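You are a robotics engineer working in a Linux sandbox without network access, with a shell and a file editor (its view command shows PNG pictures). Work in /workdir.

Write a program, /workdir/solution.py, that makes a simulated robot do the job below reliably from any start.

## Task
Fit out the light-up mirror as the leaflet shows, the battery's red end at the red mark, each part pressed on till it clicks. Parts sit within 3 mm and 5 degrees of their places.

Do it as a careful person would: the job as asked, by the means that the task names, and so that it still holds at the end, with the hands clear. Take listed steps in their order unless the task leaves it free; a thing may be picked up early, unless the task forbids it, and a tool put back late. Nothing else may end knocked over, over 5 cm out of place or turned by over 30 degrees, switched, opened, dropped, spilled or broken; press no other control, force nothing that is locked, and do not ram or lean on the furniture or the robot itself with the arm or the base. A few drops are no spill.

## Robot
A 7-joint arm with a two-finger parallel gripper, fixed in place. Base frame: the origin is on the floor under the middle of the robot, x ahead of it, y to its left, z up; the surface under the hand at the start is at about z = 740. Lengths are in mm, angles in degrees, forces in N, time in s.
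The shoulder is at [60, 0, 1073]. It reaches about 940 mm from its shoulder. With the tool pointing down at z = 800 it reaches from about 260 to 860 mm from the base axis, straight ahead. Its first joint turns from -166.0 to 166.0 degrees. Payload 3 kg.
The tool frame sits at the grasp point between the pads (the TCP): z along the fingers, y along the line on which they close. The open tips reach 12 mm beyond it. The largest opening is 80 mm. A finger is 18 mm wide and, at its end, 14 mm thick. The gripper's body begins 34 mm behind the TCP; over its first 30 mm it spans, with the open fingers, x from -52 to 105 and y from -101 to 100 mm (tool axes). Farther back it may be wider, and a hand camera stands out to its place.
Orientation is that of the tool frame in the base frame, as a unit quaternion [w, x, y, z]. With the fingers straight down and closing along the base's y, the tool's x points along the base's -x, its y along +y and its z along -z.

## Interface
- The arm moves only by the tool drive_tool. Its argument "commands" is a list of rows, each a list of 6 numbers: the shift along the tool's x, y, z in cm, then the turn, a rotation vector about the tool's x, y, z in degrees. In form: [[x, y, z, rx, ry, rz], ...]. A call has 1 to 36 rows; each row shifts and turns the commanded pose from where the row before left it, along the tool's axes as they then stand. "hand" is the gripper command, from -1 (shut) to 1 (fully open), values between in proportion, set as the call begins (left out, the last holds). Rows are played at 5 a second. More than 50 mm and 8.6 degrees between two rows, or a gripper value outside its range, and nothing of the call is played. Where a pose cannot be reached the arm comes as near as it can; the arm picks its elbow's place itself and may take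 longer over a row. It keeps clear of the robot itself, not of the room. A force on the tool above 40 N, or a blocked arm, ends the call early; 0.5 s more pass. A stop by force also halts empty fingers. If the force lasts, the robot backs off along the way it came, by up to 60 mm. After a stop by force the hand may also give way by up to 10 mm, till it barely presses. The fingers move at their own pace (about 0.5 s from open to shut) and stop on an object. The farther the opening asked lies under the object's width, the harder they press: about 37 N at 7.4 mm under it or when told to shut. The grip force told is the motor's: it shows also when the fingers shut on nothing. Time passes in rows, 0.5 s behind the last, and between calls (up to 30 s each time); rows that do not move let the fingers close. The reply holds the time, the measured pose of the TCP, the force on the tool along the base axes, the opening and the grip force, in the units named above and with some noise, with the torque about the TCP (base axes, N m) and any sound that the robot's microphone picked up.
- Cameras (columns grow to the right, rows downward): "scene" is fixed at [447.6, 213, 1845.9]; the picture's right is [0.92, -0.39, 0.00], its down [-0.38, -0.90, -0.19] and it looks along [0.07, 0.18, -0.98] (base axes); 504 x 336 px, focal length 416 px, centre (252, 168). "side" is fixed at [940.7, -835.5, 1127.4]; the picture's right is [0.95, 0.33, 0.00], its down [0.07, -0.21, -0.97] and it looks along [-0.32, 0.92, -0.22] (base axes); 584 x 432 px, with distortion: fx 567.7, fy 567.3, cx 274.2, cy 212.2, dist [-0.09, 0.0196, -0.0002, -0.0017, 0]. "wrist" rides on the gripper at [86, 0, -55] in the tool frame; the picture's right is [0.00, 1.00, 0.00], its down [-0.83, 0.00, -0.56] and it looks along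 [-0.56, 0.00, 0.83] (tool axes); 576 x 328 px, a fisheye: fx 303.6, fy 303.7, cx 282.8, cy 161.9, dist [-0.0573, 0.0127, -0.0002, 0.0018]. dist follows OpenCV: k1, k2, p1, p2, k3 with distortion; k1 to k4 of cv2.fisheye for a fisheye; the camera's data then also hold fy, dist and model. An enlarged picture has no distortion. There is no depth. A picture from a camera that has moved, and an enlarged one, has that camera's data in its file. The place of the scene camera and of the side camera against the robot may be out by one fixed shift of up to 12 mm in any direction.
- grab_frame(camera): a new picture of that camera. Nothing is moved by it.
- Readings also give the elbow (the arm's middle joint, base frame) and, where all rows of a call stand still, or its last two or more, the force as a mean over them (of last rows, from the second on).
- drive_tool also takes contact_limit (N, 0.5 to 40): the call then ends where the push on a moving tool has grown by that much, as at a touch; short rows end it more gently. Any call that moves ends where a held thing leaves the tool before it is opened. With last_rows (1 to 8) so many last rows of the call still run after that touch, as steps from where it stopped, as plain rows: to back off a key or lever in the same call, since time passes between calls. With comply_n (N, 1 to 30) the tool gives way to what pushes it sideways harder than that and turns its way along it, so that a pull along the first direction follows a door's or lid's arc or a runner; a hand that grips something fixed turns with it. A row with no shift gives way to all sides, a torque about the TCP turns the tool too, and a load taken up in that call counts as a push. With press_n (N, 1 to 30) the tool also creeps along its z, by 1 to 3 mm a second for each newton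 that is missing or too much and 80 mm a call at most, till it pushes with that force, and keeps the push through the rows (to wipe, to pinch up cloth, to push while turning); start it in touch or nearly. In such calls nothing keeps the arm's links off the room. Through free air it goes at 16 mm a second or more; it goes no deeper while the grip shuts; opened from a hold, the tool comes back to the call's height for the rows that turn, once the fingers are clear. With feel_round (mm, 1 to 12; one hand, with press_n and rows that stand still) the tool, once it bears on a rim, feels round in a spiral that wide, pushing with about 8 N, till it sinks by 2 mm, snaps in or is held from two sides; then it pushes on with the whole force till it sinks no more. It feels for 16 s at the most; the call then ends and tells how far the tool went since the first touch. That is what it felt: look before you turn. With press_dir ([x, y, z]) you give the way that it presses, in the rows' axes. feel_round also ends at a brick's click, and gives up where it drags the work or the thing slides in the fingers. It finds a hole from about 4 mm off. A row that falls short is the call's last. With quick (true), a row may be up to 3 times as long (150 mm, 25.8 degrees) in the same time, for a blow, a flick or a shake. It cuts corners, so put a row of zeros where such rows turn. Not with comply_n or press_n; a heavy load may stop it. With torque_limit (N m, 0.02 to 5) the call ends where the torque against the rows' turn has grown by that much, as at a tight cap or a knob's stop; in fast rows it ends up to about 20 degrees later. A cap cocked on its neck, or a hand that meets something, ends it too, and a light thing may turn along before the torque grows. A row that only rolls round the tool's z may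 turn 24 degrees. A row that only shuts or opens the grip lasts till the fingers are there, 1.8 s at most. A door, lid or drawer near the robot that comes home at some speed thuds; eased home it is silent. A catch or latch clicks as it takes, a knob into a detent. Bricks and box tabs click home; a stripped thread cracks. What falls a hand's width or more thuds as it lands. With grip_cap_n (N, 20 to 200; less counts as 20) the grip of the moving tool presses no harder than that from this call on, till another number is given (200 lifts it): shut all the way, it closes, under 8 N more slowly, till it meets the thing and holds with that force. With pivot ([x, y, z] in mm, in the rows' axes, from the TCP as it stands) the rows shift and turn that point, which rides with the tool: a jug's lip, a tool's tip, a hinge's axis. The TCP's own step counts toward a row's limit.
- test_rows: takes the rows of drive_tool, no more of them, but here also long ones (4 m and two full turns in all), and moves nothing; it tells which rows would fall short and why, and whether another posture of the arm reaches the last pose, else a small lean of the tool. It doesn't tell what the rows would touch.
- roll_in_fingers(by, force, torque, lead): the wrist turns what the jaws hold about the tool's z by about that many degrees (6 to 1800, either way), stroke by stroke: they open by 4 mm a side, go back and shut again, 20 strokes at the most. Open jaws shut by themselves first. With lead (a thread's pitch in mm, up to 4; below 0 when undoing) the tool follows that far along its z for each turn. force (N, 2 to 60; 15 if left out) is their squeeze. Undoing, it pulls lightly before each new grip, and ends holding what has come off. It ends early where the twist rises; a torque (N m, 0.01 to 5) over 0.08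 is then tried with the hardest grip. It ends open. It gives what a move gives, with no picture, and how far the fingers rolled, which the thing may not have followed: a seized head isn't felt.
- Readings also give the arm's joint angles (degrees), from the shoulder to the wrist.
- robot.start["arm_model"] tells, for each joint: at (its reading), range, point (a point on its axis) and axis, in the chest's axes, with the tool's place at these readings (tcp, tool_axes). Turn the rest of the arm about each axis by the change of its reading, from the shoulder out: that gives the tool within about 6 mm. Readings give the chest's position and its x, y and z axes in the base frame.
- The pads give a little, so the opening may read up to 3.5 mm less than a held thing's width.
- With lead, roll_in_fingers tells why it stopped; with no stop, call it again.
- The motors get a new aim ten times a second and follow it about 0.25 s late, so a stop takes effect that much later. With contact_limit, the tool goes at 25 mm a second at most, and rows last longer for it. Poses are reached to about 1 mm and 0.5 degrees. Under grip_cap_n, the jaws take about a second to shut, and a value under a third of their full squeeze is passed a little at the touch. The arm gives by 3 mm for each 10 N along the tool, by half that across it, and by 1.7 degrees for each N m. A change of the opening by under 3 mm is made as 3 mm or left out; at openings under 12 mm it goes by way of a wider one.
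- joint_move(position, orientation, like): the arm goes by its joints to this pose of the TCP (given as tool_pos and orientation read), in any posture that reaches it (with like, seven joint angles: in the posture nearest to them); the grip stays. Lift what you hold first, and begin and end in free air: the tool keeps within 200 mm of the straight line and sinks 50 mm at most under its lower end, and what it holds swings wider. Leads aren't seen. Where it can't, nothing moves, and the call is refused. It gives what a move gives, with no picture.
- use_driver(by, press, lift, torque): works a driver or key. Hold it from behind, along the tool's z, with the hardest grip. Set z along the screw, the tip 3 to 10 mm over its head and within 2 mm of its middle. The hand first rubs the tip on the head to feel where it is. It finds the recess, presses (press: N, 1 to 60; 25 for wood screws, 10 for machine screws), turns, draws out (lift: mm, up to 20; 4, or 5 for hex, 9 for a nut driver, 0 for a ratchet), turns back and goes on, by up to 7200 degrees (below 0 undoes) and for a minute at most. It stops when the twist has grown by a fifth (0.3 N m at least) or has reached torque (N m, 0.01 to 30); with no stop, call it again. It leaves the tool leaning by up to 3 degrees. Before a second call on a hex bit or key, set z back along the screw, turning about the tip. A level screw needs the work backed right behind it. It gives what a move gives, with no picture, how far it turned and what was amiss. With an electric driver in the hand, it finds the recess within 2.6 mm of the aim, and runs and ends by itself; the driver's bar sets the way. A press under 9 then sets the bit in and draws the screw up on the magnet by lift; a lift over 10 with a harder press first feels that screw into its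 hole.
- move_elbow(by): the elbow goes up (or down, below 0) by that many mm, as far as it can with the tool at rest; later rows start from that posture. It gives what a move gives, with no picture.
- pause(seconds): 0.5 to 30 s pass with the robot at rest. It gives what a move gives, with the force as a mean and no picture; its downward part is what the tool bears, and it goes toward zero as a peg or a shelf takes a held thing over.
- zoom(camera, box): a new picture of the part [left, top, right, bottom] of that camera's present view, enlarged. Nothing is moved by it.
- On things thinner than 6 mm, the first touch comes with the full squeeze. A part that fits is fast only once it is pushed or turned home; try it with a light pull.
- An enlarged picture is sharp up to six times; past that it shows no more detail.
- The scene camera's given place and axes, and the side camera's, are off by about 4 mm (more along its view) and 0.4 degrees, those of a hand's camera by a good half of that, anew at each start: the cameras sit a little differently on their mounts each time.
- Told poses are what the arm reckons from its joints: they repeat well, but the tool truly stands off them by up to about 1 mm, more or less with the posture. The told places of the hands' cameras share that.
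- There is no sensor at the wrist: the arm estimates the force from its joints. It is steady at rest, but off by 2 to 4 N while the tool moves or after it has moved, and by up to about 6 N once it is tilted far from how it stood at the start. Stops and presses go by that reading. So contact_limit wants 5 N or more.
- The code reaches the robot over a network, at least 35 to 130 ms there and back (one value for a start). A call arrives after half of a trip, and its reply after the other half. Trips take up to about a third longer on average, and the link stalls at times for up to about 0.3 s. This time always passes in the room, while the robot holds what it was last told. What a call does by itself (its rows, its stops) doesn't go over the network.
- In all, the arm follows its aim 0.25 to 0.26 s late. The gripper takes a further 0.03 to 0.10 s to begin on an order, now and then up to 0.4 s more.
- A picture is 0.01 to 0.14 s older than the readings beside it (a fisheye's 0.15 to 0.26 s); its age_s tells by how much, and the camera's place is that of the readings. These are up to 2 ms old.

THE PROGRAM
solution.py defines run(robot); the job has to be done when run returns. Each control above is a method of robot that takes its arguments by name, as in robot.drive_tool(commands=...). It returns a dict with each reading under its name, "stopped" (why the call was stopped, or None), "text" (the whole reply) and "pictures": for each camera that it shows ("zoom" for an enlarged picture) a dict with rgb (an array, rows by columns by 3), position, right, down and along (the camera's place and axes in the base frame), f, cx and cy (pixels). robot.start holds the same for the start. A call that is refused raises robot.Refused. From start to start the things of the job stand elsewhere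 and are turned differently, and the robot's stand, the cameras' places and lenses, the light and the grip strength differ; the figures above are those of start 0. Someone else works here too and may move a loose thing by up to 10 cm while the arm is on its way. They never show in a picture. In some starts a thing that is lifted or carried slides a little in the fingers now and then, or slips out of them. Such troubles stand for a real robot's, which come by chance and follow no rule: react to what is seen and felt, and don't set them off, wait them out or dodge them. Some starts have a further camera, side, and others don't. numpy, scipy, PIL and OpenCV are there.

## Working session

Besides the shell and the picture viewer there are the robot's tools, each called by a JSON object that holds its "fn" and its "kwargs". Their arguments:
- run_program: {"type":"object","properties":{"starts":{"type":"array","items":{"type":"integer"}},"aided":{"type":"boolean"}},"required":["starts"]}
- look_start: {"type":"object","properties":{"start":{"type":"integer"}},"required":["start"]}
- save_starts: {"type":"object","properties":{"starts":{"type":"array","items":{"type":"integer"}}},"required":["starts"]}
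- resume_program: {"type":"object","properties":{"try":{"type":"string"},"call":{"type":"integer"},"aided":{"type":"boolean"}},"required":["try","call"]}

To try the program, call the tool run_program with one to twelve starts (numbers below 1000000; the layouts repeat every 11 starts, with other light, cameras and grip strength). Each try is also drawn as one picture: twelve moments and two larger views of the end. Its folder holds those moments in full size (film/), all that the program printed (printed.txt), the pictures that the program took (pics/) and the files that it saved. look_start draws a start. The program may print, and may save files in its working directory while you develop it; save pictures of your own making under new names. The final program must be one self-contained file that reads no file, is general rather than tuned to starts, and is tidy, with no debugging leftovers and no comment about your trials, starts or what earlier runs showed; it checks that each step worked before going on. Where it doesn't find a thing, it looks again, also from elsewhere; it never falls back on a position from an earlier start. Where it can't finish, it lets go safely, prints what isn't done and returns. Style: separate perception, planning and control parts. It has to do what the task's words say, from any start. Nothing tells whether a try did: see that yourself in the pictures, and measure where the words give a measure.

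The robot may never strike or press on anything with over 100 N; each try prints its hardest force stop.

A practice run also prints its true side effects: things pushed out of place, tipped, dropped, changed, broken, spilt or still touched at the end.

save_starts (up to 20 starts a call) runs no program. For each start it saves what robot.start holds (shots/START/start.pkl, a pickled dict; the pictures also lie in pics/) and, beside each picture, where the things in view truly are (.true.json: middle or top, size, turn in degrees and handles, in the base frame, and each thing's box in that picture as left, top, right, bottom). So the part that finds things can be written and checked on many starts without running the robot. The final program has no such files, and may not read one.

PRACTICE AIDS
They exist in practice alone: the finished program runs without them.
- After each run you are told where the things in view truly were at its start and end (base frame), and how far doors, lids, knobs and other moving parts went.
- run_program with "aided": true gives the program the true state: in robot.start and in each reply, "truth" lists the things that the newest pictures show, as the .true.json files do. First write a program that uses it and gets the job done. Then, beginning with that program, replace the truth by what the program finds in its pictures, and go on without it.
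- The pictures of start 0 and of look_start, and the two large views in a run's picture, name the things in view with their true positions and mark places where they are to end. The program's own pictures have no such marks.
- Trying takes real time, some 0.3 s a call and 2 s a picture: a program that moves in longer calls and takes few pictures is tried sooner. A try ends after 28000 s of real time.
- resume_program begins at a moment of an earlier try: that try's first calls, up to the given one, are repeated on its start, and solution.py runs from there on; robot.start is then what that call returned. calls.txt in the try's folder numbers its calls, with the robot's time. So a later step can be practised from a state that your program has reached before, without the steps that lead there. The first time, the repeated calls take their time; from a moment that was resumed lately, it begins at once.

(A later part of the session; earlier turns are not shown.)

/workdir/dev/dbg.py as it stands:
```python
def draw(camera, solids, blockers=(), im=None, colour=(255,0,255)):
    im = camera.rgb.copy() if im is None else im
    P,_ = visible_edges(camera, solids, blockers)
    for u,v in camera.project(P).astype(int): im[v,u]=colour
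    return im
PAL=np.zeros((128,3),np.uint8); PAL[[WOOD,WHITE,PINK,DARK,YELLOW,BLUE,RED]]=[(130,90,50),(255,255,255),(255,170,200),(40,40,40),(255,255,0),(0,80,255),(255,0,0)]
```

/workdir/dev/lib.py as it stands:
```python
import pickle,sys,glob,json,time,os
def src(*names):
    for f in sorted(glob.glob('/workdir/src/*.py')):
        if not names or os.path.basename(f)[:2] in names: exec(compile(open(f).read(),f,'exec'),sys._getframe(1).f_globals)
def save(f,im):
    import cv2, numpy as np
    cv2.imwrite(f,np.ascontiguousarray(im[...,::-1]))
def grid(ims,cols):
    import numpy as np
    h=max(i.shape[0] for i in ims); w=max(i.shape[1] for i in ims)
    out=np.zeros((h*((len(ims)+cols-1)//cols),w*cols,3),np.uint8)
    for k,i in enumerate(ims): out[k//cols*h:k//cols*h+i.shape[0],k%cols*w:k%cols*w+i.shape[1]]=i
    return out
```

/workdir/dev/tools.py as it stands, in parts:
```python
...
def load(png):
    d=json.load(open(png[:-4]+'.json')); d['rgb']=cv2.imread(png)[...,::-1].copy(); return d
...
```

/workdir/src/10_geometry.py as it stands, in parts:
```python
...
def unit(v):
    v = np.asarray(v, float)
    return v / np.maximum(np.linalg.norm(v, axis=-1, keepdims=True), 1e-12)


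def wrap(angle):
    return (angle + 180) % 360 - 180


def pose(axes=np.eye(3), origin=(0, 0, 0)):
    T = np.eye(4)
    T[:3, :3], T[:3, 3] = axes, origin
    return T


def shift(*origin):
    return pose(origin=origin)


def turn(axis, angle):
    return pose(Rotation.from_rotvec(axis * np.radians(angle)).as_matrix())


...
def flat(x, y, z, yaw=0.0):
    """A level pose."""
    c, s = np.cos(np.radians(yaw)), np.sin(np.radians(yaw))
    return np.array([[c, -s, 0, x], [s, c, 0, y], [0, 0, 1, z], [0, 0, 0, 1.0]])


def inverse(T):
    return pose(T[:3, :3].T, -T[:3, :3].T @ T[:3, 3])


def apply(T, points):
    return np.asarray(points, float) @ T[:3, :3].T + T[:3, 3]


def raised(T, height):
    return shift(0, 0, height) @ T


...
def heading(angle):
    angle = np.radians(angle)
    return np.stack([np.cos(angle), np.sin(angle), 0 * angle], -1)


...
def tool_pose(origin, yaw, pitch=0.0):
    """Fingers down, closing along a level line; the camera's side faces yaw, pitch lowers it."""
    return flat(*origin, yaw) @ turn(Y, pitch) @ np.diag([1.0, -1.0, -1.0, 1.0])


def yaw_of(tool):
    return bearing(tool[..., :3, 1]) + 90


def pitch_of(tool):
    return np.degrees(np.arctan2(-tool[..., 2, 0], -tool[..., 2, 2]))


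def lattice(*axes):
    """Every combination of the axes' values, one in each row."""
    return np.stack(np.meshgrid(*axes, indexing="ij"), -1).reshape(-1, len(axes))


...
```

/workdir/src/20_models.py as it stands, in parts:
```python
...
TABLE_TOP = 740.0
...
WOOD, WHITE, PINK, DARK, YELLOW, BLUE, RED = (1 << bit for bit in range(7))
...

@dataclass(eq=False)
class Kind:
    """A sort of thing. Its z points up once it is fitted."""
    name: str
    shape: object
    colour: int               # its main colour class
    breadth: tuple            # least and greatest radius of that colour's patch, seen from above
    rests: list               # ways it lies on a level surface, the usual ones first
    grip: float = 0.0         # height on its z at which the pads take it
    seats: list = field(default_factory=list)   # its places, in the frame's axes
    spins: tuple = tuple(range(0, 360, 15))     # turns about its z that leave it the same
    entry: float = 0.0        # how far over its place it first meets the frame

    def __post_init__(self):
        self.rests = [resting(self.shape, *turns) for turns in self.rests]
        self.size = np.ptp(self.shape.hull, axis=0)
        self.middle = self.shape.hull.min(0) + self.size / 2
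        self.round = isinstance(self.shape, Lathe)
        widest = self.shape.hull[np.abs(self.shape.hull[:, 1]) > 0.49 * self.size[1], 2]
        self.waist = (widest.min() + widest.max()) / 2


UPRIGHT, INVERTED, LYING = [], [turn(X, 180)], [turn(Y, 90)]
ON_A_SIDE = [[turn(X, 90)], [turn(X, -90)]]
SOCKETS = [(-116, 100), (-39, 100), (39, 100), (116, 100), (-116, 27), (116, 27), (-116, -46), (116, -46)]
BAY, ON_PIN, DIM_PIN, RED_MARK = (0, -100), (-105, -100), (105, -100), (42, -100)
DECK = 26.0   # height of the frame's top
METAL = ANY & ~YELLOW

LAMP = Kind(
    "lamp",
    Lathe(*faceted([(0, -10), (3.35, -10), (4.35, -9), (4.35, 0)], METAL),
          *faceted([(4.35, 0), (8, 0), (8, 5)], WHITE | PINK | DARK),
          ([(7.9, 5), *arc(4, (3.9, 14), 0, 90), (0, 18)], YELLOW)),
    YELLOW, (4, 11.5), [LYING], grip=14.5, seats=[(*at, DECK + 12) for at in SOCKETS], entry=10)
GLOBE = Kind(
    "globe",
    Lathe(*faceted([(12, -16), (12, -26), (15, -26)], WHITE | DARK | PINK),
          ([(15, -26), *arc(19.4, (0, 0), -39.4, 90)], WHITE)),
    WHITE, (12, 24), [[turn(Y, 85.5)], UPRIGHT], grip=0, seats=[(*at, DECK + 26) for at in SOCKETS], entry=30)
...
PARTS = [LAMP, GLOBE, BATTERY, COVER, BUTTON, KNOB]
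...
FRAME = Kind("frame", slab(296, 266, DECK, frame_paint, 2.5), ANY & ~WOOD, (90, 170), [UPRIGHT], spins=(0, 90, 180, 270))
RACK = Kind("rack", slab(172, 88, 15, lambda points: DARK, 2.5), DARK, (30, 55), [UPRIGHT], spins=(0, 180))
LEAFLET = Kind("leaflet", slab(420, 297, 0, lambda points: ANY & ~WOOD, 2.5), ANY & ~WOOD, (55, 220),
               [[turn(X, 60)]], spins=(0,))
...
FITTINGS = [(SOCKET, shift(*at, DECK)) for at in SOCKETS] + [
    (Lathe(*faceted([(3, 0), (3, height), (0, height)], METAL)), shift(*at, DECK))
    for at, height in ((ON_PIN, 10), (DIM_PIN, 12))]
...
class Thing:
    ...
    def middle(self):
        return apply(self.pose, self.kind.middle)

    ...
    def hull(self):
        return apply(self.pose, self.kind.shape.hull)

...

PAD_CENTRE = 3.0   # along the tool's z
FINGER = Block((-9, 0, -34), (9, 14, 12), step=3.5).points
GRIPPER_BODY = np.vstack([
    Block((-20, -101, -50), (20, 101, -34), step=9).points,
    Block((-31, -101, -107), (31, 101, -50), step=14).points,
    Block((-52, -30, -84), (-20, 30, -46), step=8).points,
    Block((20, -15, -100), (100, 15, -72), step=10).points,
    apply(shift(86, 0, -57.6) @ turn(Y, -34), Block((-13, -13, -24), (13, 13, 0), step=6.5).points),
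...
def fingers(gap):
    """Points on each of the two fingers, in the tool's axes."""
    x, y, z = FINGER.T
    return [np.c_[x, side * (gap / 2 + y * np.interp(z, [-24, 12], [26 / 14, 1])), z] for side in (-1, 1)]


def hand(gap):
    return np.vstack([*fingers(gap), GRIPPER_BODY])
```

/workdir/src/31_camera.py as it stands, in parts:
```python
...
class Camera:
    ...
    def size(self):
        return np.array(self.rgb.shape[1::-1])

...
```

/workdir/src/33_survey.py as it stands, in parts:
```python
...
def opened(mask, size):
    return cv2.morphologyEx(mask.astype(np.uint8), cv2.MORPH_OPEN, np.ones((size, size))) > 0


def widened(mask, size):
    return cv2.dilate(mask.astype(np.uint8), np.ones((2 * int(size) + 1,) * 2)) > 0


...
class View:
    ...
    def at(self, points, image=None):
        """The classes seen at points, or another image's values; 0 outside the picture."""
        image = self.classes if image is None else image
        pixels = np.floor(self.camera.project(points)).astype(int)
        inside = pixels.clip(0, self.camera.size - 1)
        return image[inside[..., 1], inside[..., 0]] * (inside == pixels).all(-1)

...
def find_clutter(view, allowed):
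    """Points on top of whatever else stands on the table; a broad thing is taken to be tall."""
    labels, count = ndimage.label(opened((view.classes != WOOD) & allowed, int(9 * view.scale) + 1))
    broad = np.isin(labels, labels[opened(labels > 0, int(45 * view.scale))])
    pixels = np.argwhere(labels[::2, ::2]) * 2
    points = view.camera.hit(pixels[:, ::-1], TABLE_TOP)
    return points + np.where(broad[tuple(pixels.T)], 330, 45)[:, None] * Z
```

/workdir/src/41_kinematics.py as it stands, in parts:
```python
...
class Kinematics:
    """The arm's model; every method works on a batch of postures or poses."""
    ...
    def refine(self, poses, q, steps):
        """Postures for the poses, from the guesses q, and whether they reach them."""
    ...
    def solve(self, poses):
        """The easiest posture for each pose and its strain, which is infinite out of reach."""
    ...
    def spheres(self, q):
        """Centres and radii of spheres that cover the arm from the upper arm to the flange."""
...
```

```bash
cd /workdir && python - <<'EOF'
def sub(f, a, b, n=1):
    s=open(f).read(); assert a in s, (f,a); open(f,'w').write(s.replace(a,b,n))
sub('src/33_survey.py','''    """Points on top of whatever else stands on the table; a broad thing is taken to be tall."""
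    labels, count = ndimage.label(opened((view.classes != WOOD) & allowed, int(9 * view.scale) + 1))
    broad = np.isin(labels, labels[opened(labels > 0, int(45 * view.scale))])
''','''    """Points over whatever else stands on the table; what is broad or runs off it counts as tall."""
    labels, _ = ndimage.label(opened((view.classes != WOOD) & allowed, int(9 * view.scale) + 1))
    at_the_edge = widened(view.table == 0, 20 * view.scale) & opened(labels > 0, int(22 * view.scale))
    broad = np.isin(labels, labels[at_the_edge | opened(labels > 0, int(45 * view.scale))])
''')
sub('src/20_models.py','''PAD_CENTRE = 3.0''','''@dataclass
class Layout:
    """What is known of the table and the things on it."""
    table: np.ndarray
    frame: Thing = None
    rack: Thing = None
    leaflet: Thing = None
    clutter: np.ndarray = field(default_factory=lambda: np.empty((0, 3)))
    loose: list = field(default_factory=list)
    fitted: list = field(default_factory=list)   # (kind, seat) of each part that has clicked home

    def empty_seats(self, kind):
        return [seat for seat in kind.seats if (kind, seat) not in self.fitted]

    def seated(self, kind, seat):
        return Thing(kind, self.frame.pose @ shift(*seat))

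    def on_frame(self):
        """The fitted parts that show, as solids in the frame's axes."""
        return list({seat[:2]: (kind.shape, shift(*seat)) for kind, seat in self.fitted}.values())

    def inset(self, points):
        """How far points lie inside the table's edge."""
        sides = ConvexHull(self.table[:, :2]).equations
        return -(points[..., :2] @ sides[:, :2].T + sides[:, 2]).max(-1)


PAD_CENTRE = 3.0''')
EOF
cat > src/42_planner.py <<'EOF'
class Terrain:
    """The height of whatever stands on the table, on a grid."""

    CELL = 2.0

    def __init__(self, layout, without=None):
        things = [layout.rack, layout.leaflet, *layout.loose, *(layout.seated(*entry) for entry in layout.fitted)]
        if layout.leaflet:
            ridge = shift(*apply(layout.leaflet.pose, Y * LEAFLET.size[1] / 2))
            things.append(Thing(LEAFLET, ridge @ turn(Z, 180) @ inverse(ridge) @ layout.leaflet.pose))
        frame = [layout.frame.solid] + [(shape, layout.frame.pose @ T) for shape, T in FITTINGS]
        points = np.vstack([layout.clutter, *(apply(T, shape.points) for shape, T in frame), *(
            apply(thing.pose, thing.kind.shape.points) + 2 * Z for thing in things if thing and thing is not without)])
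        self.corner = points[:, :2].min(0) - 80
        self.count = ((np.ptp(points[:, :2], axis=0) + 160) / self.CELL).astype(int)
        heights = np.full(self.count, TABLE_TOP, np.float32)
        np.maximum.at(heights, self.cells(points), points[:, 2].astype(np.float32))
        self.maps = {0: heights}

    def cells(self, points):
        cells = ((points[..., :2] - self.corner) / self.CELL).astype(int).clip(0, self.count - 1)
        return cells[..., 0], cells[..., 1]

    def under(self, points, margin):
        """The greatest height within the margin of each point."""
        if margin not in self.maps:
            reach = int(margin / self.CELL)
            form = cv2.MORPH_ELLIPSE if 1 < reach < 10 else cv2.MORPH_RECT
            self.maps[margin] = cv2.dilate(self.maps[0], cv2.getStructuringElement(form, (2 * reach + 1,) * 2))
        return self.maps[margin][self.cells(points)]

    def clearance(self, poses, cloud, margin, floor=TABLE_TOP):
        """How far the cloud could sink at each pose before it touches anything."""
        gaps = []
        for batch in np.array_split(poses, len(poses) // 100 + 1):
            points = cloud @ batch[:, :3, :3].transpose(0, 2, 1) + batch[:, None, :3, 3]
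            gaps.append((points[..., 2] - np.maximum(self.under(points, margin), floor)).min(1))
        return np.concatenate(gaps)


@dataclass(eq=False)
class Grasp:
    hold: np.ndarray   # the tool's pose in the part's axes
    width: float
    cost: float

    @property
    def release_gap(self):
        return self.width + 7


@dataclass(eq=False)
class Move:
    """Taking a part and either fitting it or, with no seat, laying it down for a better grasp."""
    cost: float
    part: Thing
    grasp: Grasp
    gap: float
    pick: np.ndarray
    put: np.ndarray = None
    seat: tuple = None


def off_the_floor(tool, gap):
    """The pose, raised just enough for the hand to clear z = 0."""
    return raised(tool, max(0.0, 1.2 - apply(tool, hand(gap))[:, 2].min()))


def grasps(kind, rest, height):
    """The grasps at a height on the part's z, for a part that lies in this way."""
    lying, found = kind.rests[rest], []
    for yaw, pitch in lattice([0, 90, 180, 270], [0, -15, 15, -30, 30, -42, -50 if kind is LAMP else -54]):
        tool = tool_pose(apply(lying, Z * height), yaw, pitch) @ shift(0, 0, -PAD_CENTRE)
        closing = np.abs(tool[:3, 1] @ lying[:3, :3])
        if closing[1] > 0.9 or not kind.round:
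            width = kind.size @ closing
            cost = 0.6 * (closing[1] < 0.9) + abs(pitch) / 40
            found.append(Grasp(inverse(lying) @ off_the_floor(tool, width), width, cost))
    return found


def fitting_grasps(kind, rest):
    """The grasps that leave the hand upright enough to press the part on."""
    return [grasp for grasp in grasps(kind, rest, kind.grip)
            if abs(grasp.hold[2, 1]) < 0.05 and -31 < pitch_of(grasp.hold) < 41]


class Planner:
    """Chooses grasps, seats and routes that keep the hand clear and the arm at ease."""

    def __init__(self, kinematics, layout):
        self.kinematics, self.layout = kinematics, layout
        self.barred = []   # tool poses that the arm failed to get to

    def rate(self, poses, gap, terrain):
        """The cost of having the tool at each pose; infinite where it can't be."""
        poses = np.asarray(poses)
        cost = np.full(len(poses), np.inf)
        free = terrain.clearance(poses, hand(gap), 2) > 0.3
        for tool in self.barred:
            free &= (np.linalg.norm(poses[:, :3, 3] - tool[:3, 3], axis=1) > 8) | (
                np.linalg.norm(poses[:, :3, :3] - tool[:3, :3], axis=(1, 2)) > 0.3)
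        if not free.any():
            return cost
        poses, tips = poses[free], np.vstack(fingers(gap))
        q, strain = self.kinematics.solve(poses)
        cost[free] = strain + self.arm_risk(q, terrain)
        for margin, weight in ((4, 1.5), (8, 0.7), (16, 0.3)):
            cost[free] += weight * (terrain.clearance(poses, tips, margin) < 0.3)
            cost[free] += 2 * weight * (1 - terrain.clearance(poses, GRIPPER_BODY, margin) / 5).clip(0, 1)
        return cost

    def arm_risk(self, q, terrain):
        """Infinite where the arm would come down on something, or the wrist on the robot's stand."""
        centres, radii = self.kinematics.spheres(q)
        low = (centres[..., 2] - radii < terrain.under(centres, 60))[:, 1:].any(1)
        near = (self.kinematics.radius(centres) - radii)[:, 4:].min(1)
        return np.where(low | (near < 140), np.inf, 3 * (1 - (near - 140) / 60).clip(0, 1))

    def picks(self, part, choices, terrain):
        """A move for each of the grasps by which the part can be taken where it lies."""
        spins = part.kind.spins if part.stands_round else [0]
        moves = []
        for grasp, spare, penalty in ((grasp, *option) for grasp in choices for option in ((13, 0), (7, 0.8))):
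            poses = [part.pose @ turn(Z, spin) @ grasp.hold for spin in spins]
            costs = self.rate(poses, grasp.width + spare, terrain) + grasp.cost + penalty
            moves.append(Move(costs.min(), part, grasp, grasp.width + spare, poses[costs.argmin()]))
        return sorted((move for move in moves if move.cost < np.inf), key=lambda move: move.cost)

    def seating(self, kind, seat, grasp, terrain):
        """The cost and the tool's pose of the best way to fit a part held by this grasp."""
        poses = [self.layout.seated(kind, seat).pose @ turn(Z, spin) @ grasp.hold for spin in kind.spins]
        costs = self.rate(poses, grasp.release_gap, terrain)
        return costs.min(), poses[costs.argmin()]

    def next_seat(self, kind):
        """The empty seat that is the hardest to get at, so that other parts don't block it."""
        terrain = Terrain(self.layout)
        costs = {seat: min(self.seating(kind, seat, grasp, terrain)[0] for grasp in fitting_grasps(kind, 0))
                 for seat in self.layout.empty_seats(kind)}
        return max(costs, key=lambda seat: costs[seat] if costs[seat] < np.inf else -1)

    def next_move(self, parts, seat):
        """The best move towards filling the seat with one of the parts; None if there is none."""
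        kind, terrain = parts[0].kind, Terrain(self.layout)
        seatings = [{grasp: self.seating(kind, seat, grasp, terrain) for grasp in fitting_grasps(kind, rest)}
                    for rest in range(len(kind.rests))]
        terrains = {part: Terrain(self.layout, part) for part in parts}
        moves = []
        for part in parts:
            for move in self.picks(part, seatings[part.rest], terrains[part]):
                cost, put = seatings[part.rest][move.grasp]
                moves.append(replace(move, cost=move.cost + cost, put=put, seat=seat))
        if all(move.cost > seatings[move.part.rest][move.grasp][0] + 4 for move in moves if move.cost < np.inf):
            ways = {part: self.picks(part, grasps(kind, part.rest, kind.waist), terrains[part]) for part in parts}
            part = min(parts, key=lambda part: ways[part][0].cost if ways[part] else np.inf)
            moves += self.relayings(ways[part][:10], seatings, terrains[part])
        return min((move for move in moves if move.cost < np.inf), key=lambda move: move.cost, default=None)

    def free_spots(self, terrain):
        """Bare places well inside the table and within easy reach, each turned in every way."""
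        spots = lattice(*[np.arange(-900, 901, 50)] * 2, [TABLE_TOP])
        radius, inset = self.kinematics.radius(spots), self.layout.inset(spots)
        spots = spots[(radius > 330) & (radius < 720) & (inset > 90) & (terrain.under(spots, 44) == TABLE_TOP)]
        spots = spots[np.argsort(np.linalg.norm(spots - self.layout.frame.middle, axis=1))[:40]]
        return np.array([flat(*spot, yaw) for spot in spots for yaw in range(0, 360, 30)]).reshape(-1, 4, 4)

    def relayings(self, picks, seatings, terrain):
        """Moves that lay a part down where, and in such a way that, it can be taken for fitting."""
        spots, moves = self.free_spots(terrain), []
        for rest, options in enumerate(seatings if picks and len(spots) else ()):
            kind, onward = picks[0].part.kind, np.full(len(spots), np.inf)
            for grasp, (cost, _) in sorted(options.items(), key=lambda item: item[1][0] + item[0].cost)[:2]:
                poses = spots @ kind.rests[rest] @ grasp.hold
                onward = np.minimum(onward, cost + grasp.cost + self.rate(poses, grasp.width + 19, terrain))
            best = np.argsort(onward)[:40]
            for move, spin in ((move, spin) for move in picks for spin in ((0, 180) if kind.round else (0,))):
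                tool = kind.rests[rest] @ turn(Z, spin) @ move.grasp.hold
                if abs(tool[2, 1]) < 0.05 and -56 < pitch_of(tool) < 41:
                    poses = spots[best] @ raised(off_the_floor(tool, move.grasp.width), 0.3)
                    costs = onward[best] + self.rate(poses, move.gap, terrain) + 1 + (rest != move.part.rest)
                    costs += np.linalg.norm(spots[best, :3, 3] - move.part.middle, axis=1) / 600
                    moves.append(replace(move, cost=move.cost + costs.min(), put=poses[costs.argmin()]))
        return moves

    def travel_height(self, poses, cloud, terrain):
        """The least height of the tool at which the cloud passes safely over everything."""
        floor = max([TABLE_TOP + GLOBE.size[1], *(self.layout.seated(*entry).hull[:, 2].max()
                                                   for entry in self.layout.fitted)])
        return poses[:, 2, 3] + 12 - terrain.clearance(poses, cloud, 24, floor)

    def aloft(self, tool, cloud):
        """The pose, raised if need be to a safe height."""
        return raised(tool, max(0, self.travel_height(tool[None], cloud, Terrain(self.layout))[0] - tool[2, 3]))

    def paths(self, start, goal):
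        """Ways between two poses: straight or round the robot, turning either way, tilted or upright."""
        f, ends = np.linspace(0, 1, 25), np.array([start, goal])
        places, yaws, pitches = ends[:, :3, 3], yaw_of(ends), pitch_of(ends)
        straight = places[0] + f[:, None] * (places[1] - places[0])
        azimuth, radius = (np.interp(f, [0, 1], measure(places))
                           for measure in (self.kinematics.azimuth, self.kinematics.radius))
        curved = np.c_[(self.kinematics.shoulder + radius[:, None] * heading(azimuth))[:, :2], straight[:, 2]]
        short = wrap(yaws[1] - yaws[0])
        tilts = np.interp(f, [0, 1], pitches), np.interp(f, [0, 0.25, 0.75, 1], [pitches[0], 0, 0, pitches[1]])
        return np.array([[tool_pose(*step) for step in zip(line, yaws[0] + f * swing, tilt)]
                         for line in (straight, curved) for swing in (short, short - np.copysign(360, short))
                         for tilt in tilts])

    def route(self, start, posture, goal, cloud, laden):
        """The poses of the best way across, at a safe height; None if the arm can follow none."""
        paths, terrain = self.paths(start, goal), Terrain(self.layout)
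        for path in paths:
            path[:, 2, 3] = np.maximum(path[:, 2, 3], self.travel_height(path, cloud[::2], terrain).max())
        q, worst = np.tile(posture, (len(paths), 1)), np.zeros(len(paths))
        for step in range(paths.shape[1]):
            q, reached = self.kinematics.refine(paths[:, step], q, 8 if step else 14)
            strain = np.where(reached, self.kinematics.strain(q), np.inf)
            worst = np.maximum(worst, strain + (self.arm_risk(q, terrain) if step else 0))
        length = np.linalg.norm(np.diff(paths[..., :3, :] * [300, 300, 300, 1], axis=1), axis=(2, 3)).sum(1)
        costs = 0.5 * worst + strain + length / 1000 + paths[:, :, 2, 3].max(1) / 200
        costs += laden * (1 - self.layout.inset(paths[:, :, :3, 3]).min(1) / 40).clip(0, 3)
        return paths[costs.argmin()] if costs.min() < np.inf else None

    def parking(self, eye, tool, avoid=None):
        """A pose beside the table at which the arm hides little of it, if need be away from another."""
        kinematics, table = self.kinematics, self.layout.table[::12]
        table = table[kinematics.radius(table) < 900]
        azimuths, now = np.arange(-100.0, 101, 10), kinematics.azimuth(tool[:3, 3])
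        poses = np.array([tool_pose([*(kinematics.shoulder + 400 * heading(a))[:2], 1020], a + 135) for a in azimuths])
        centres, radii = kinematics.spheres(kinematics.solve(poses)[0])
        centres, radii = np.hstack([centres, poses[:, None, :3, 3] + 60 * Z]), np.r_[radii, 115]
        off_ray = np.linalg.norm(np.cross((centres - eye)[:, :, None], unit(table - eye)), axis=-1)
        costs = (off_ray < radii[:, None] + 20).any(1).mean(1) + 2e-4 * np.abs(azimuths - now)
        if avoid is not None:
            costs += np.abs(azimuths - kinematics.azimuth(avoid[:3, 3])) < 70
        return poses[costs.argmin()]
EOF
cat > dev/t7.py <<'EOF'
from lib import *; src('10','20','31','32','33','41','42')
K={k.name:k for k in [*PARTS,FRAME,RACK,LEAFLET]}
D=pickle.load(open('found.pkl','rb'))
for n in sys.argv[1:] or D:
    d=D[n]; th=[Thing(K[k],T) for k,T in d['things']]
    L=Layout(d['table'],th[0],th[2],th[1],d['clutter'],[Thing(t.kind,t.pose) for t in th[3:]])
    kin=Kinematics(d['start']); P=Planner(kin,L); t0=time.time(); log=[]
    here=tool_pose([400,200,1000],180); q=kin.solve([here])[0][0]; bad=0; tr=0
    def go(goal,cloud,laden):
        global here,q,bad,tr
        t=time.time(); r=P.route(here,q,goal,cloud,laden); tr+=time.time()-t
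        if r is None: bad+=1; log.append('NOROUTE')
        elif r[:,2,3].max()>max(here[2,3],900)+1: log.append('^%d'%r[:,2,3].max())
        here=goal; q=kin.solve([here])[0][0]
    for kind in PARTS:
        tries=0
        while L.empty_seats(kind) and tries<24:
            tries+=1; seat=P.next_seat(kind); m=P.next_move([p for p in L.loose if p.kind is kind],seat)
            if m is None: log.append(kind.name+' NONE'); break
            go(raised(m.pick,25),hand(m.gap),False); L.loose.remove(m.part)
            go(raised(m.put,25),np.vstack([hand(m.grasp.width),apply(inverse(m.grasp.hold),kind.shape.hull[::10])]),True)
            if m.seat: L.fitted.append((kind,seat)); log.append('%s%.1f'%(kind.name[0],m.cost))
            else: L.loose.append(Thing(kind,m.put@inverse(m.grasp.hold))); log.append('(%.1f)'%m.cost)
    print(n,'%.0fs routes %.0fs'%(time.time()-t0,tr),' '.join(log),flush=True)
EOF
cd dev && python t5.py >/dev/null && python t7.py 1 14
```

```text
1 43s routes 8s l2.2 (2.5) l1.4 (2.7) l1.4 (3.0) l1.4 (3.1) l1.4 (3.7) l1.5 (4.4) l1.4 (5.5) l1.4 (3.2) g1.8 (3.4) g2.0 g2.6 (3.3) g2.1 (3.2) g2.0 (2.9) g1.8 (3.6) g1.8 (3.1) g1.7 b0.7 c1.7 b0.3 k0.9
14 44s routes 8s (3.2) l1.4 (3.1) l1.4 (2.8) l1.4 (3.2) l1.5 (3.1) l1.3 (3.2) l1.3 (4.0) l1.4 (6.8) l1.3 g0.7 g2.9 g3.1 (3.4) g1.8 (3.1) g1.9 (3.2) g1.8 (2.9) g1.8 (3.1) g1.9 b1.3 c2.4 b2.8 k1.3
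```

```bash
cd /workdir/dev && cat > t8.py <<'EOF'
from lib import *; src('10','20','31','32','33','41','42')
K={k.name:k for k in [*PARTS,FRAME,RACK,LEAFLET]}
D=pickle.load(open('found.pkl','rb'))
for n in ['1','14']:
    d=D[n]; th=[Thing(K[k],T) for k,T in d['things']]
    L=Layout(d['table'],th[0],th[2],th[1],d['clutter'],[Thing(t.kind,t.pose) for t in th[3:]])
    kin=Kinematics(d['start']); P=Planner(kin,L)
    for p in L.loose:
        if p.kind in (LAMP,GLOBE):
            g=fitting_grasps(p.kind,p.rest)[0]; T=(p.pose@g.hold)[None]; t=Terrain(L,p); q,s=kin.solve(T)
            pts=apply(T[0],GRIPPER_BODY); i=(pts[:,2]-t.under(pts,2)).argmin()
            print(p.kind.name,p.rest,'r%.0f rel%.0f'%(kin.radius(p.middle),wrap(yaw_of(T[0])-kin.azimuth(p.middle))),'fing %.1f body %.1f'%(t.clearance(T,np.vstack(fingers(g.width+7)),2)[0],t.clearance(T,GRIPPER_BODY,2)[0]),GRIPPER_BODY[i].round(),s.round(1),P.arm_risk(q,t),np.degrees(q[0]).round())
EOF
python t8.py
```

```text
globe 0 r679 rel-36 fing 6.8 body 6.1 [-52. -30. -46.] [7.6] [0.] [139.  79. -62. 112. -32. -14. -67.]
globe 0 r486 rel-20 fing 6.8 body 6.1 [-52. -30. -46.] [inf] [1.17366181] [ 145.   69.  -47.  152.   10.  -28. -113.]
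globe 0 r670 rel-29 fing 6.8 body -31.8 [-52.  30. -46.] [10.4] [inf] [ 121.   74.  -51.  117.    6.  -23. -113.]
globe 0 r698 rel55 fing 6.8 body -22.2 [ -88.   15. -112.] [0.5] [0.] [38. 52. 17. 96. 78. 37. 44.]
globe 0 r493 rel156 fing 6.8 body -31.3 [-52.  30. -46.] [0.] [0.] [59. 52.  2. 90. 13. 91. 12.]
globe 0 r769 rel84 fing -3.1 body -6.5 [-20. -66. -34.] [0.5] [0.] [47. 77.  5. 47. 52. 73. 60.]
globe 0 r583 rel176 fing 6.8 body -33.0 [-52.   8. -46.] [0.3] [0.] [ 65.  77.   1.  41.   2. 116.   3.]
lamp 0 r549 rel-98 fing -10.5 body -12.5 [-52.   8. -46.] [0.2] [0.] [ 30.  44.  -7. 107. -47.  62. -32.]
lamp 0 r560 rel73 fing 1.2 body -12.5 [-52.   8. -46.] [0.4] [0.] [ -5.  40.  11. 118.  69.  47.  32.]
globe 0 r750 rel148 fing 1.6 body -14.6 [-31. -61. -50.] [inf] [0.] [ 54.  83.  17.  31.   4. 114.  31.]
lamp 0 r646 rel-135 fing 1.2 body 5.5 [-52. -30. -46.] [inf] [0.] [ 12.  85. -14.  29. -15. 107. -36.]
lamp 0 r484 rel145 fing 1.2 body -12.5 [-52.  30. -46.] [0.] [0.] [-4. 48.  2. 98. 19. 81. 15.]
lamp 0 r599 rel48 fing 1.2 body 5.5 [-52. -30. -46.] [0.9] [0.] [-32.  41.  22. 117.  97.  29.  27.]
lamp 0 r572 rel31 fing 1.2 body 5.5 [-52. -30. -46.] [inf] [0.] [ -32.   53.   18.  130.  -44.  -28. -195.]
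lamp 0 r778 rel152 fing 1.2 body 5.5 [-52. -30. -46.] [inf] [0.] [ -4.  81.  14.  31.   3. 111.  27.]
lamp 0 r832 rel161 fing 1.2 body 5.5 [-52. -30. -46.] [inf] [0.] [ 11.  80.   9.  31.   2. 112.  19.]
globe 0 r546 rel-38 fing 6.8 body 6.1 [-52. -30. -46.] [1.2] [0.] [  95.   34.  -10.  129. -122.   39.  -15.]
globe 0 r681 rel-109 fing 6.8 body -18.6 [-52.  30. -69.] [0.2] [0.] [ 60.  72.  -4.  55. -40.  89. -44.]
globe 0 r688 rel-179 fing 6.8 body -15.2 [-31.  74. -50.] [inf] [0.] [ 65.  81.  -1.  31.  -0. 121.  -1.]
globe 0 r516 rel-89 fing 6.8 body -21.5 [ -88.  -15. -112.] [0.3] [0.] [ 82.  39.  -4. 117. -60.  61. -27.]
globe 0 r611 rel169 fing -22.2 body -34.2 [-52.  15. -46.] [inf] [0.] [ 60.  82.   5.  32.   3. 119.  10.]
globe 0 r693 rel115 fing 6.8 body -34.5 [-31. 101. -73.] [inf] [inf] [ 37.  90.  21.  24.  21. 102.  52.]
globe 0 r757 rel119 fing 6.8 body -11.7 [-20. -92. -34.] [inf] [0.] [50. 85. 28. 31. 10. 99. 53.]
lamp 0 r670 rel-20 fing 0.5 body -32.5 [-52.  22. -46.] [inf] [inf] [  79.   64.  -40.  118.    6.  -28. -132.]
lamp 0 r446 rel-8 fing 1.2 body -3.7 [ -20. -101.  -34.] [inf] [inf] [  55.   54.  -36.  165.    5.  -28. -138.]
lamp 0 r859 rel23 fing 1.2 body 3.4 [ -88.  -25. -112.] [6.3] [0.] [ -18.   92.   51.   59.  -54.    7. -197.]
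lamp 0 r526 rel-113 fing 1.2 body -13.3 [-31. 101. -50.] [0.1] [0.] [ 26.  46.  -5. 103. -37.  70. -28.]
lamp 0 r601 rel53 fing 1.2 body 4.2 [-52.   0. -69.] [0.7] [0.] [-17.  42.  19. 116.  89.  33.  31.]
lamp 0 r699 rel-37 fing -1.6 body -20.5 [-52.  15. -46.] [4.8] [0.] [ 79.  69. -56. 103. -59.  -6. -50.]
lamp 0 r580 rel151 fing 1.2 body -11.5 [-52.   8. -46.] [0.] [0.] [ 6. 66.  1. 63. 16. 99. 18.]
lamp 0 r835 rel155 fing 1.2 body 5.5 [-52. -30. -46.] [inf] [0.] [ -0.  80.  11.  31.   3. 110.  24.]
globe 1 r619 rel-59 fing 17.0 body 22.2 [-20. -92. -34.] [0.] [0.] [  57.   39.    2.  110.   -2.   31. -120.]
```

```bash
cd /workdir/dev && (OMP_NUM_THREADS=1 python t7.py 18 21 23 4 > /tmp/a.txt 2>&1 & OMP_NUM_THREADS=1 python t7.py 5 6 8 9 > /tmp/b.txt 2>&1; wait); cat /tmp/a.txt /tmp/b.txt; grep -h -A12 "heard" ../runs/01[3-6]*/calls.txt | head -20; python - <<'EOF'
import pickle
s=pickle.load(open('/workdir/runs/018_start1/survey.pkl','rb'))
print(s['state']['text']); print(list(s['state']))
EOF
```

```text
18 39s routes 7s l3.2 l3.4 (4.0) l1.5 (3.6) l1.4 (2.4) l1.3 (3.1) l1.3 (3.3) l1.3 (3.5) l1.4 g3.5 (3.2) g1.8 (3.2) g2.1 (3.6) g1.9 g2.2 (3.3) g1.7 g2.0 (3.8) g1.8 b0.3 c1.5 b0.7 k0.7
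21 47s routes 8s (2.9) l1.5 (2.7) l1.4 (2.4) l1.3 (3.3) l1.3 (3.2) l1.3 (3.5) l1.3 (3.6) l1.3 (5.2) l1.3 g1.9 (3.1) g1.8 (3.0) g1.7 (3.1) g1.7 (3.2) g1.8 (3.4) g1.7 (3.2) g1.7 (3.7) g1.8 b1.0 c2.0 (8.8) b6.8 k2.7
23 40s routes 7s l2.4 (4.0) l1.4 (2.5) l1.4 l3.5 (2.8) l1.4 (3.5) l1.5 (4.1) l1.3 (5.7) l1.5 (3.2) g1.8 (3.3) g2.2 g2.1 (3.2) g2.0 (3.2) g2.0 (2.9) g1.8 (3.6) g1.8 (3.1) g1.7 b0.8 c1.7 b0.4 k0.9
4 36s routes 6s l1.4 (2.7) l1.4 (2.8) l1.4 (3.2) l1.4 (2.9) l1.3 (3.2) l1.3 (3.0) l1.4 (4.0) l1.4 (3.7) g1.8 (2.9) g1.8 g1.7 g1.9 g1.7 (4.6) g1.8 (13.8) g1.7 globe NONE b1.0 c2.0 b1.2 k1.3
5 40s routes 7s l1.6 (2.8) l1.5 (2.6) l1.4 (2.9) l1.3 (3.1) l1.4 (3.3) l1.5 l1.8 (3.8) l1.5 g1.8 (3.6) g1.9 (2.9) g1.8 (3.0) g1.8 g1.9 g2.0 (4.2) g1.9 globe NONE b0.1 c2.0 b0.9 k2.3
6 38s routes 7s l1.4 (3.4) l1.4 (3.5) l1.3 (3.6) l1.4 (3.3) l1.3 (2.5) l1.3 (3.5) l1.3 (6.8) l1.3 (3.4) g1.8 (2.9) g1.7 (3.7) g1.7 g1.7 g2.4 (4.5) g1.7 (5.6) g1.7 globe NONE b0.9 c1.8 b1.5 k1.1
8 36s routes 7s l2.6 (2.7) l1.4 (2.5) l1.4 (3.3) l1.3 (3.1) l1.3 (4.2) l1.4 (3.3) l1.3 lamp NONE (3.1) g1.9 (3.0) g1.8 g3.5 (3.4) g1.9 (3.6) g2.1 (5.6) g1.8 (6.0) g2.0 globe NONE b0.6 c2.4 ^910 b2.2 k1.5
9 40s routes 7s (2.5) l1.4 (2.8) l1.3 l1.3 l1.6 (3.3) l1.4 (5.0) l1.3 lamp NONE (3.4) g1.8 (2.9) g1.8 (2.8) g1.8 (3.8) g1.7 (3.5) g1.7 (3.6) g1.7 (5.1) g1.4 (4.6) g1.7 b0.7 c1.7 b2.2 k1.9
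time_s: 2.6
tool_pos: [436.7, -132.6, 1020.3]
orientation: [-0.001, 0.399, 0.917, -0.002]
wrist_force: [0.7, 0.6, -0.9]
moment: [-0.15, 0.17, 0.1]
finger_gap: 80.2
grip_force: 0.0
joint angles: [-1.3, -23.2, -17.9, 149.7, -9.0, 52.9, 34.7]
elbow: [7.1, -24.0, 1394.0]
joints allow a turn about the tool's z of: [90.0, -280.0]
chest position: [0.1, -0.0, 1073.1]
chest axes: [[1.0, -0.0001, 0.0], [0.0001, 1.0, 0.0], [0.0, 0.0, 1.0]]
['stopped', 'text', 'time_s', 'tool_pos', 'orientation', 'wrist_force', 'moment', 'finger_gap', 'grip_force', 'joint angles', 'elbow', "joints allow a turn about the tool's z of", 'chest position', 'chest axes', 'pictures']
```

```bash
cd /workdir/dev && cat > t8.py <<'EOF'
from lib import *; src('10','20','31','32','33','41','42')
K={k.name:k for k in [*PARTS,FRAME,RACK,LEAFLET]}
D=pickle.load(open('found.pkl','rb'))
for n in ['4','5','6','8','9','21']:
    d=D[n]; th=[Thing(K[k],T) for k,T in d['things']]
    L=Layout(d['table'],th[0],th[2],th[1],d['clutter'],[Thing(t.kind,t.pose) for t in th[3:]])
    kin=Kinematics(d['start']); P=Planner(kin,L)
    for p in L.loose:
        t=Terrain(L,p); G=grasps(p.kind,p.rest,p.kind.waist); m=P.picks(p,G,t)
        if m and m[0].cost<4: continue
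        print(n,p.kind.name,p.rest,p.middle.round(),'r%.0f'%kin.radius(p.middle),'frame coords',apply(inverse(L.frame.pose),p.middle).round(), m[0].cost if m else None)
        for g in G:
            T=(p.pose@g.hold)[None]; q,s=kin.solve(T)
            f,b=t.clearance(T,np.vstack(fingers(g.width+7)),2)[0],t.clearance(T,GRIPPER_BODY,2)[0]
            if abs(pitch_of(T[0]))<20 or s[0]<9 and min(f,b)>0: print('     rel%.0f p%.0f'%(wrap(yaw_of(T[0])-kin.azimuth(p.middle)),pitch_of(T[0])),'fing %.1f body %.1f'%(f,b),s.round(1),P.arm_risk(q,t).round(1),end=';')
        print()
EOF
python t8.py
```

```text
4 globe 0 [266. 813. 759.] r839 frame coords [-395.  198.   19.] None
     rel97 p-0 fing 10.4 body 56.4 [inf] [0.];     rel97 p-15 fing 8.4 body 49.9 [inf] [0.];     rel97 p15 fing 8.4 body 45.9 [inf] [0.];     rel-83 p0 fing 10.4 body 56.4 [inf] [0.];     rel-83 p-15 fing 8.4 body 49.9 [inf] [0.];     rel-83 p15 fing 8.4 body 45.9 [inf] [0.];
5 globe 0 [401. 762. 759.] r835 frame coords [-165. -321.   19.] None
     rel91 p-0 fing 10.4 body 56.4 [inf] [0.];     rel91 p-15 fing 8.4 body 49.9 [inf] [0.];     rel91 p15 fing 8.4 body 45.9 [inf] [0.];     rel-89 p0 fing 10.4 body 56.4 [inf] [0.];     rel-89 p-15 fing 8.4 body 49.9 [inf] [0.];     rel-89 p15 fing 8.4 body 45.9 [inf] [0.];
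8 globe 0 [263. 844. 759.] r868 frame coords [-369.  165.   19.] None
     rel-40 p-0 fing 10.4 body 41.0 [inf] [0.];     rel-40 p-15 fing 8.4 body 22.9 [inf] [0.];     rel-40 p15 fing 8.4 body 45.9 [inf] [0.];     rel140 p0 fing 10.4 body 41.0 [inf] [0.];     rel140 p-15 fing 8.4 body 49.9 [inf] [0.];     rel140 p15 fing 8.4 body 22.9 [inf] [0.];
8 lamp 0 [540. 233. 748.] r534 frame coords [261. -69.   8.] None
     rel9 p-0 fing -11.4 body 23.2 [0.5] [0.];     rel9 p-15 fing -9.8 body 18.8 [3.3] [0.];     rel9 p15 fing -9.8 body 21.7 [0.1] [0.];     rel-171 p-0 fing -11.4 body 23.2 [0.6] [0.];     rel-171 p-15 fing -9.8 body 22.9 [0.] [0.];     rel-171 p15 fing -9.8 body 18.8 [3.6] [0.];
8 lamp 0 [623. 432. 748.] r709 frame coords [177. 130.   8.] None
     rel-169 p-0 fing -21.5 body 9.2 [0.] [0.];     rel-169 p-15 fing -21.6 body -5.2 [0.] [0.];     rel-169 p15 fing -21.7 body 4.8 [0.8] [0.];     rel11 p-0 fing -21.5 body -10.0 [0.1] [0.];     rel11 p-15 fing -21.7 body 4.8 [0.6] [0.];     rel11 p15 fing -21.6 body -64.3 [0.1] [0.];
8 globe 0 [327. 661. 759.] r713 frame coords [-194.   81.   19.] None
     rel-20 p-0 fing -2.5 body 15.6 [0.] [0.];     rel-20 p-15 fing -4.9 body 20.2 [0.5] [0.];     rel-20 p15 fing -0.2 body 9.4 [0.] [0.];     rel160 p0 fing -2.5 body 15.6 [0.] [0.];     rel160 p-15 fing -0.2 body 9.4 [0.] [0.];     rel160 p15 fing -4.9 body 5.1 [0.5] [0.];
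9 lamp 0 [ 723. -382.  748.] r765 frame coords [268. 131.   8.] None
     rel-56 p-0 fing 1.2 body -69.4 [0.] [0.];     rel-56 p-15 fing 1.2 body -56.9 [0.] [0.];     rel-56 p15 fing 1.2 body -78.1 [1.6] [0.];     rel124 p-0 fing 1.2 body -69.4 [0.] [0.];     rel124 p-15 fing 1.2 body -78.1 [1.8] [0.];     rel124 p15 fing 1.2 body -56.9 [0.] [0.];
```

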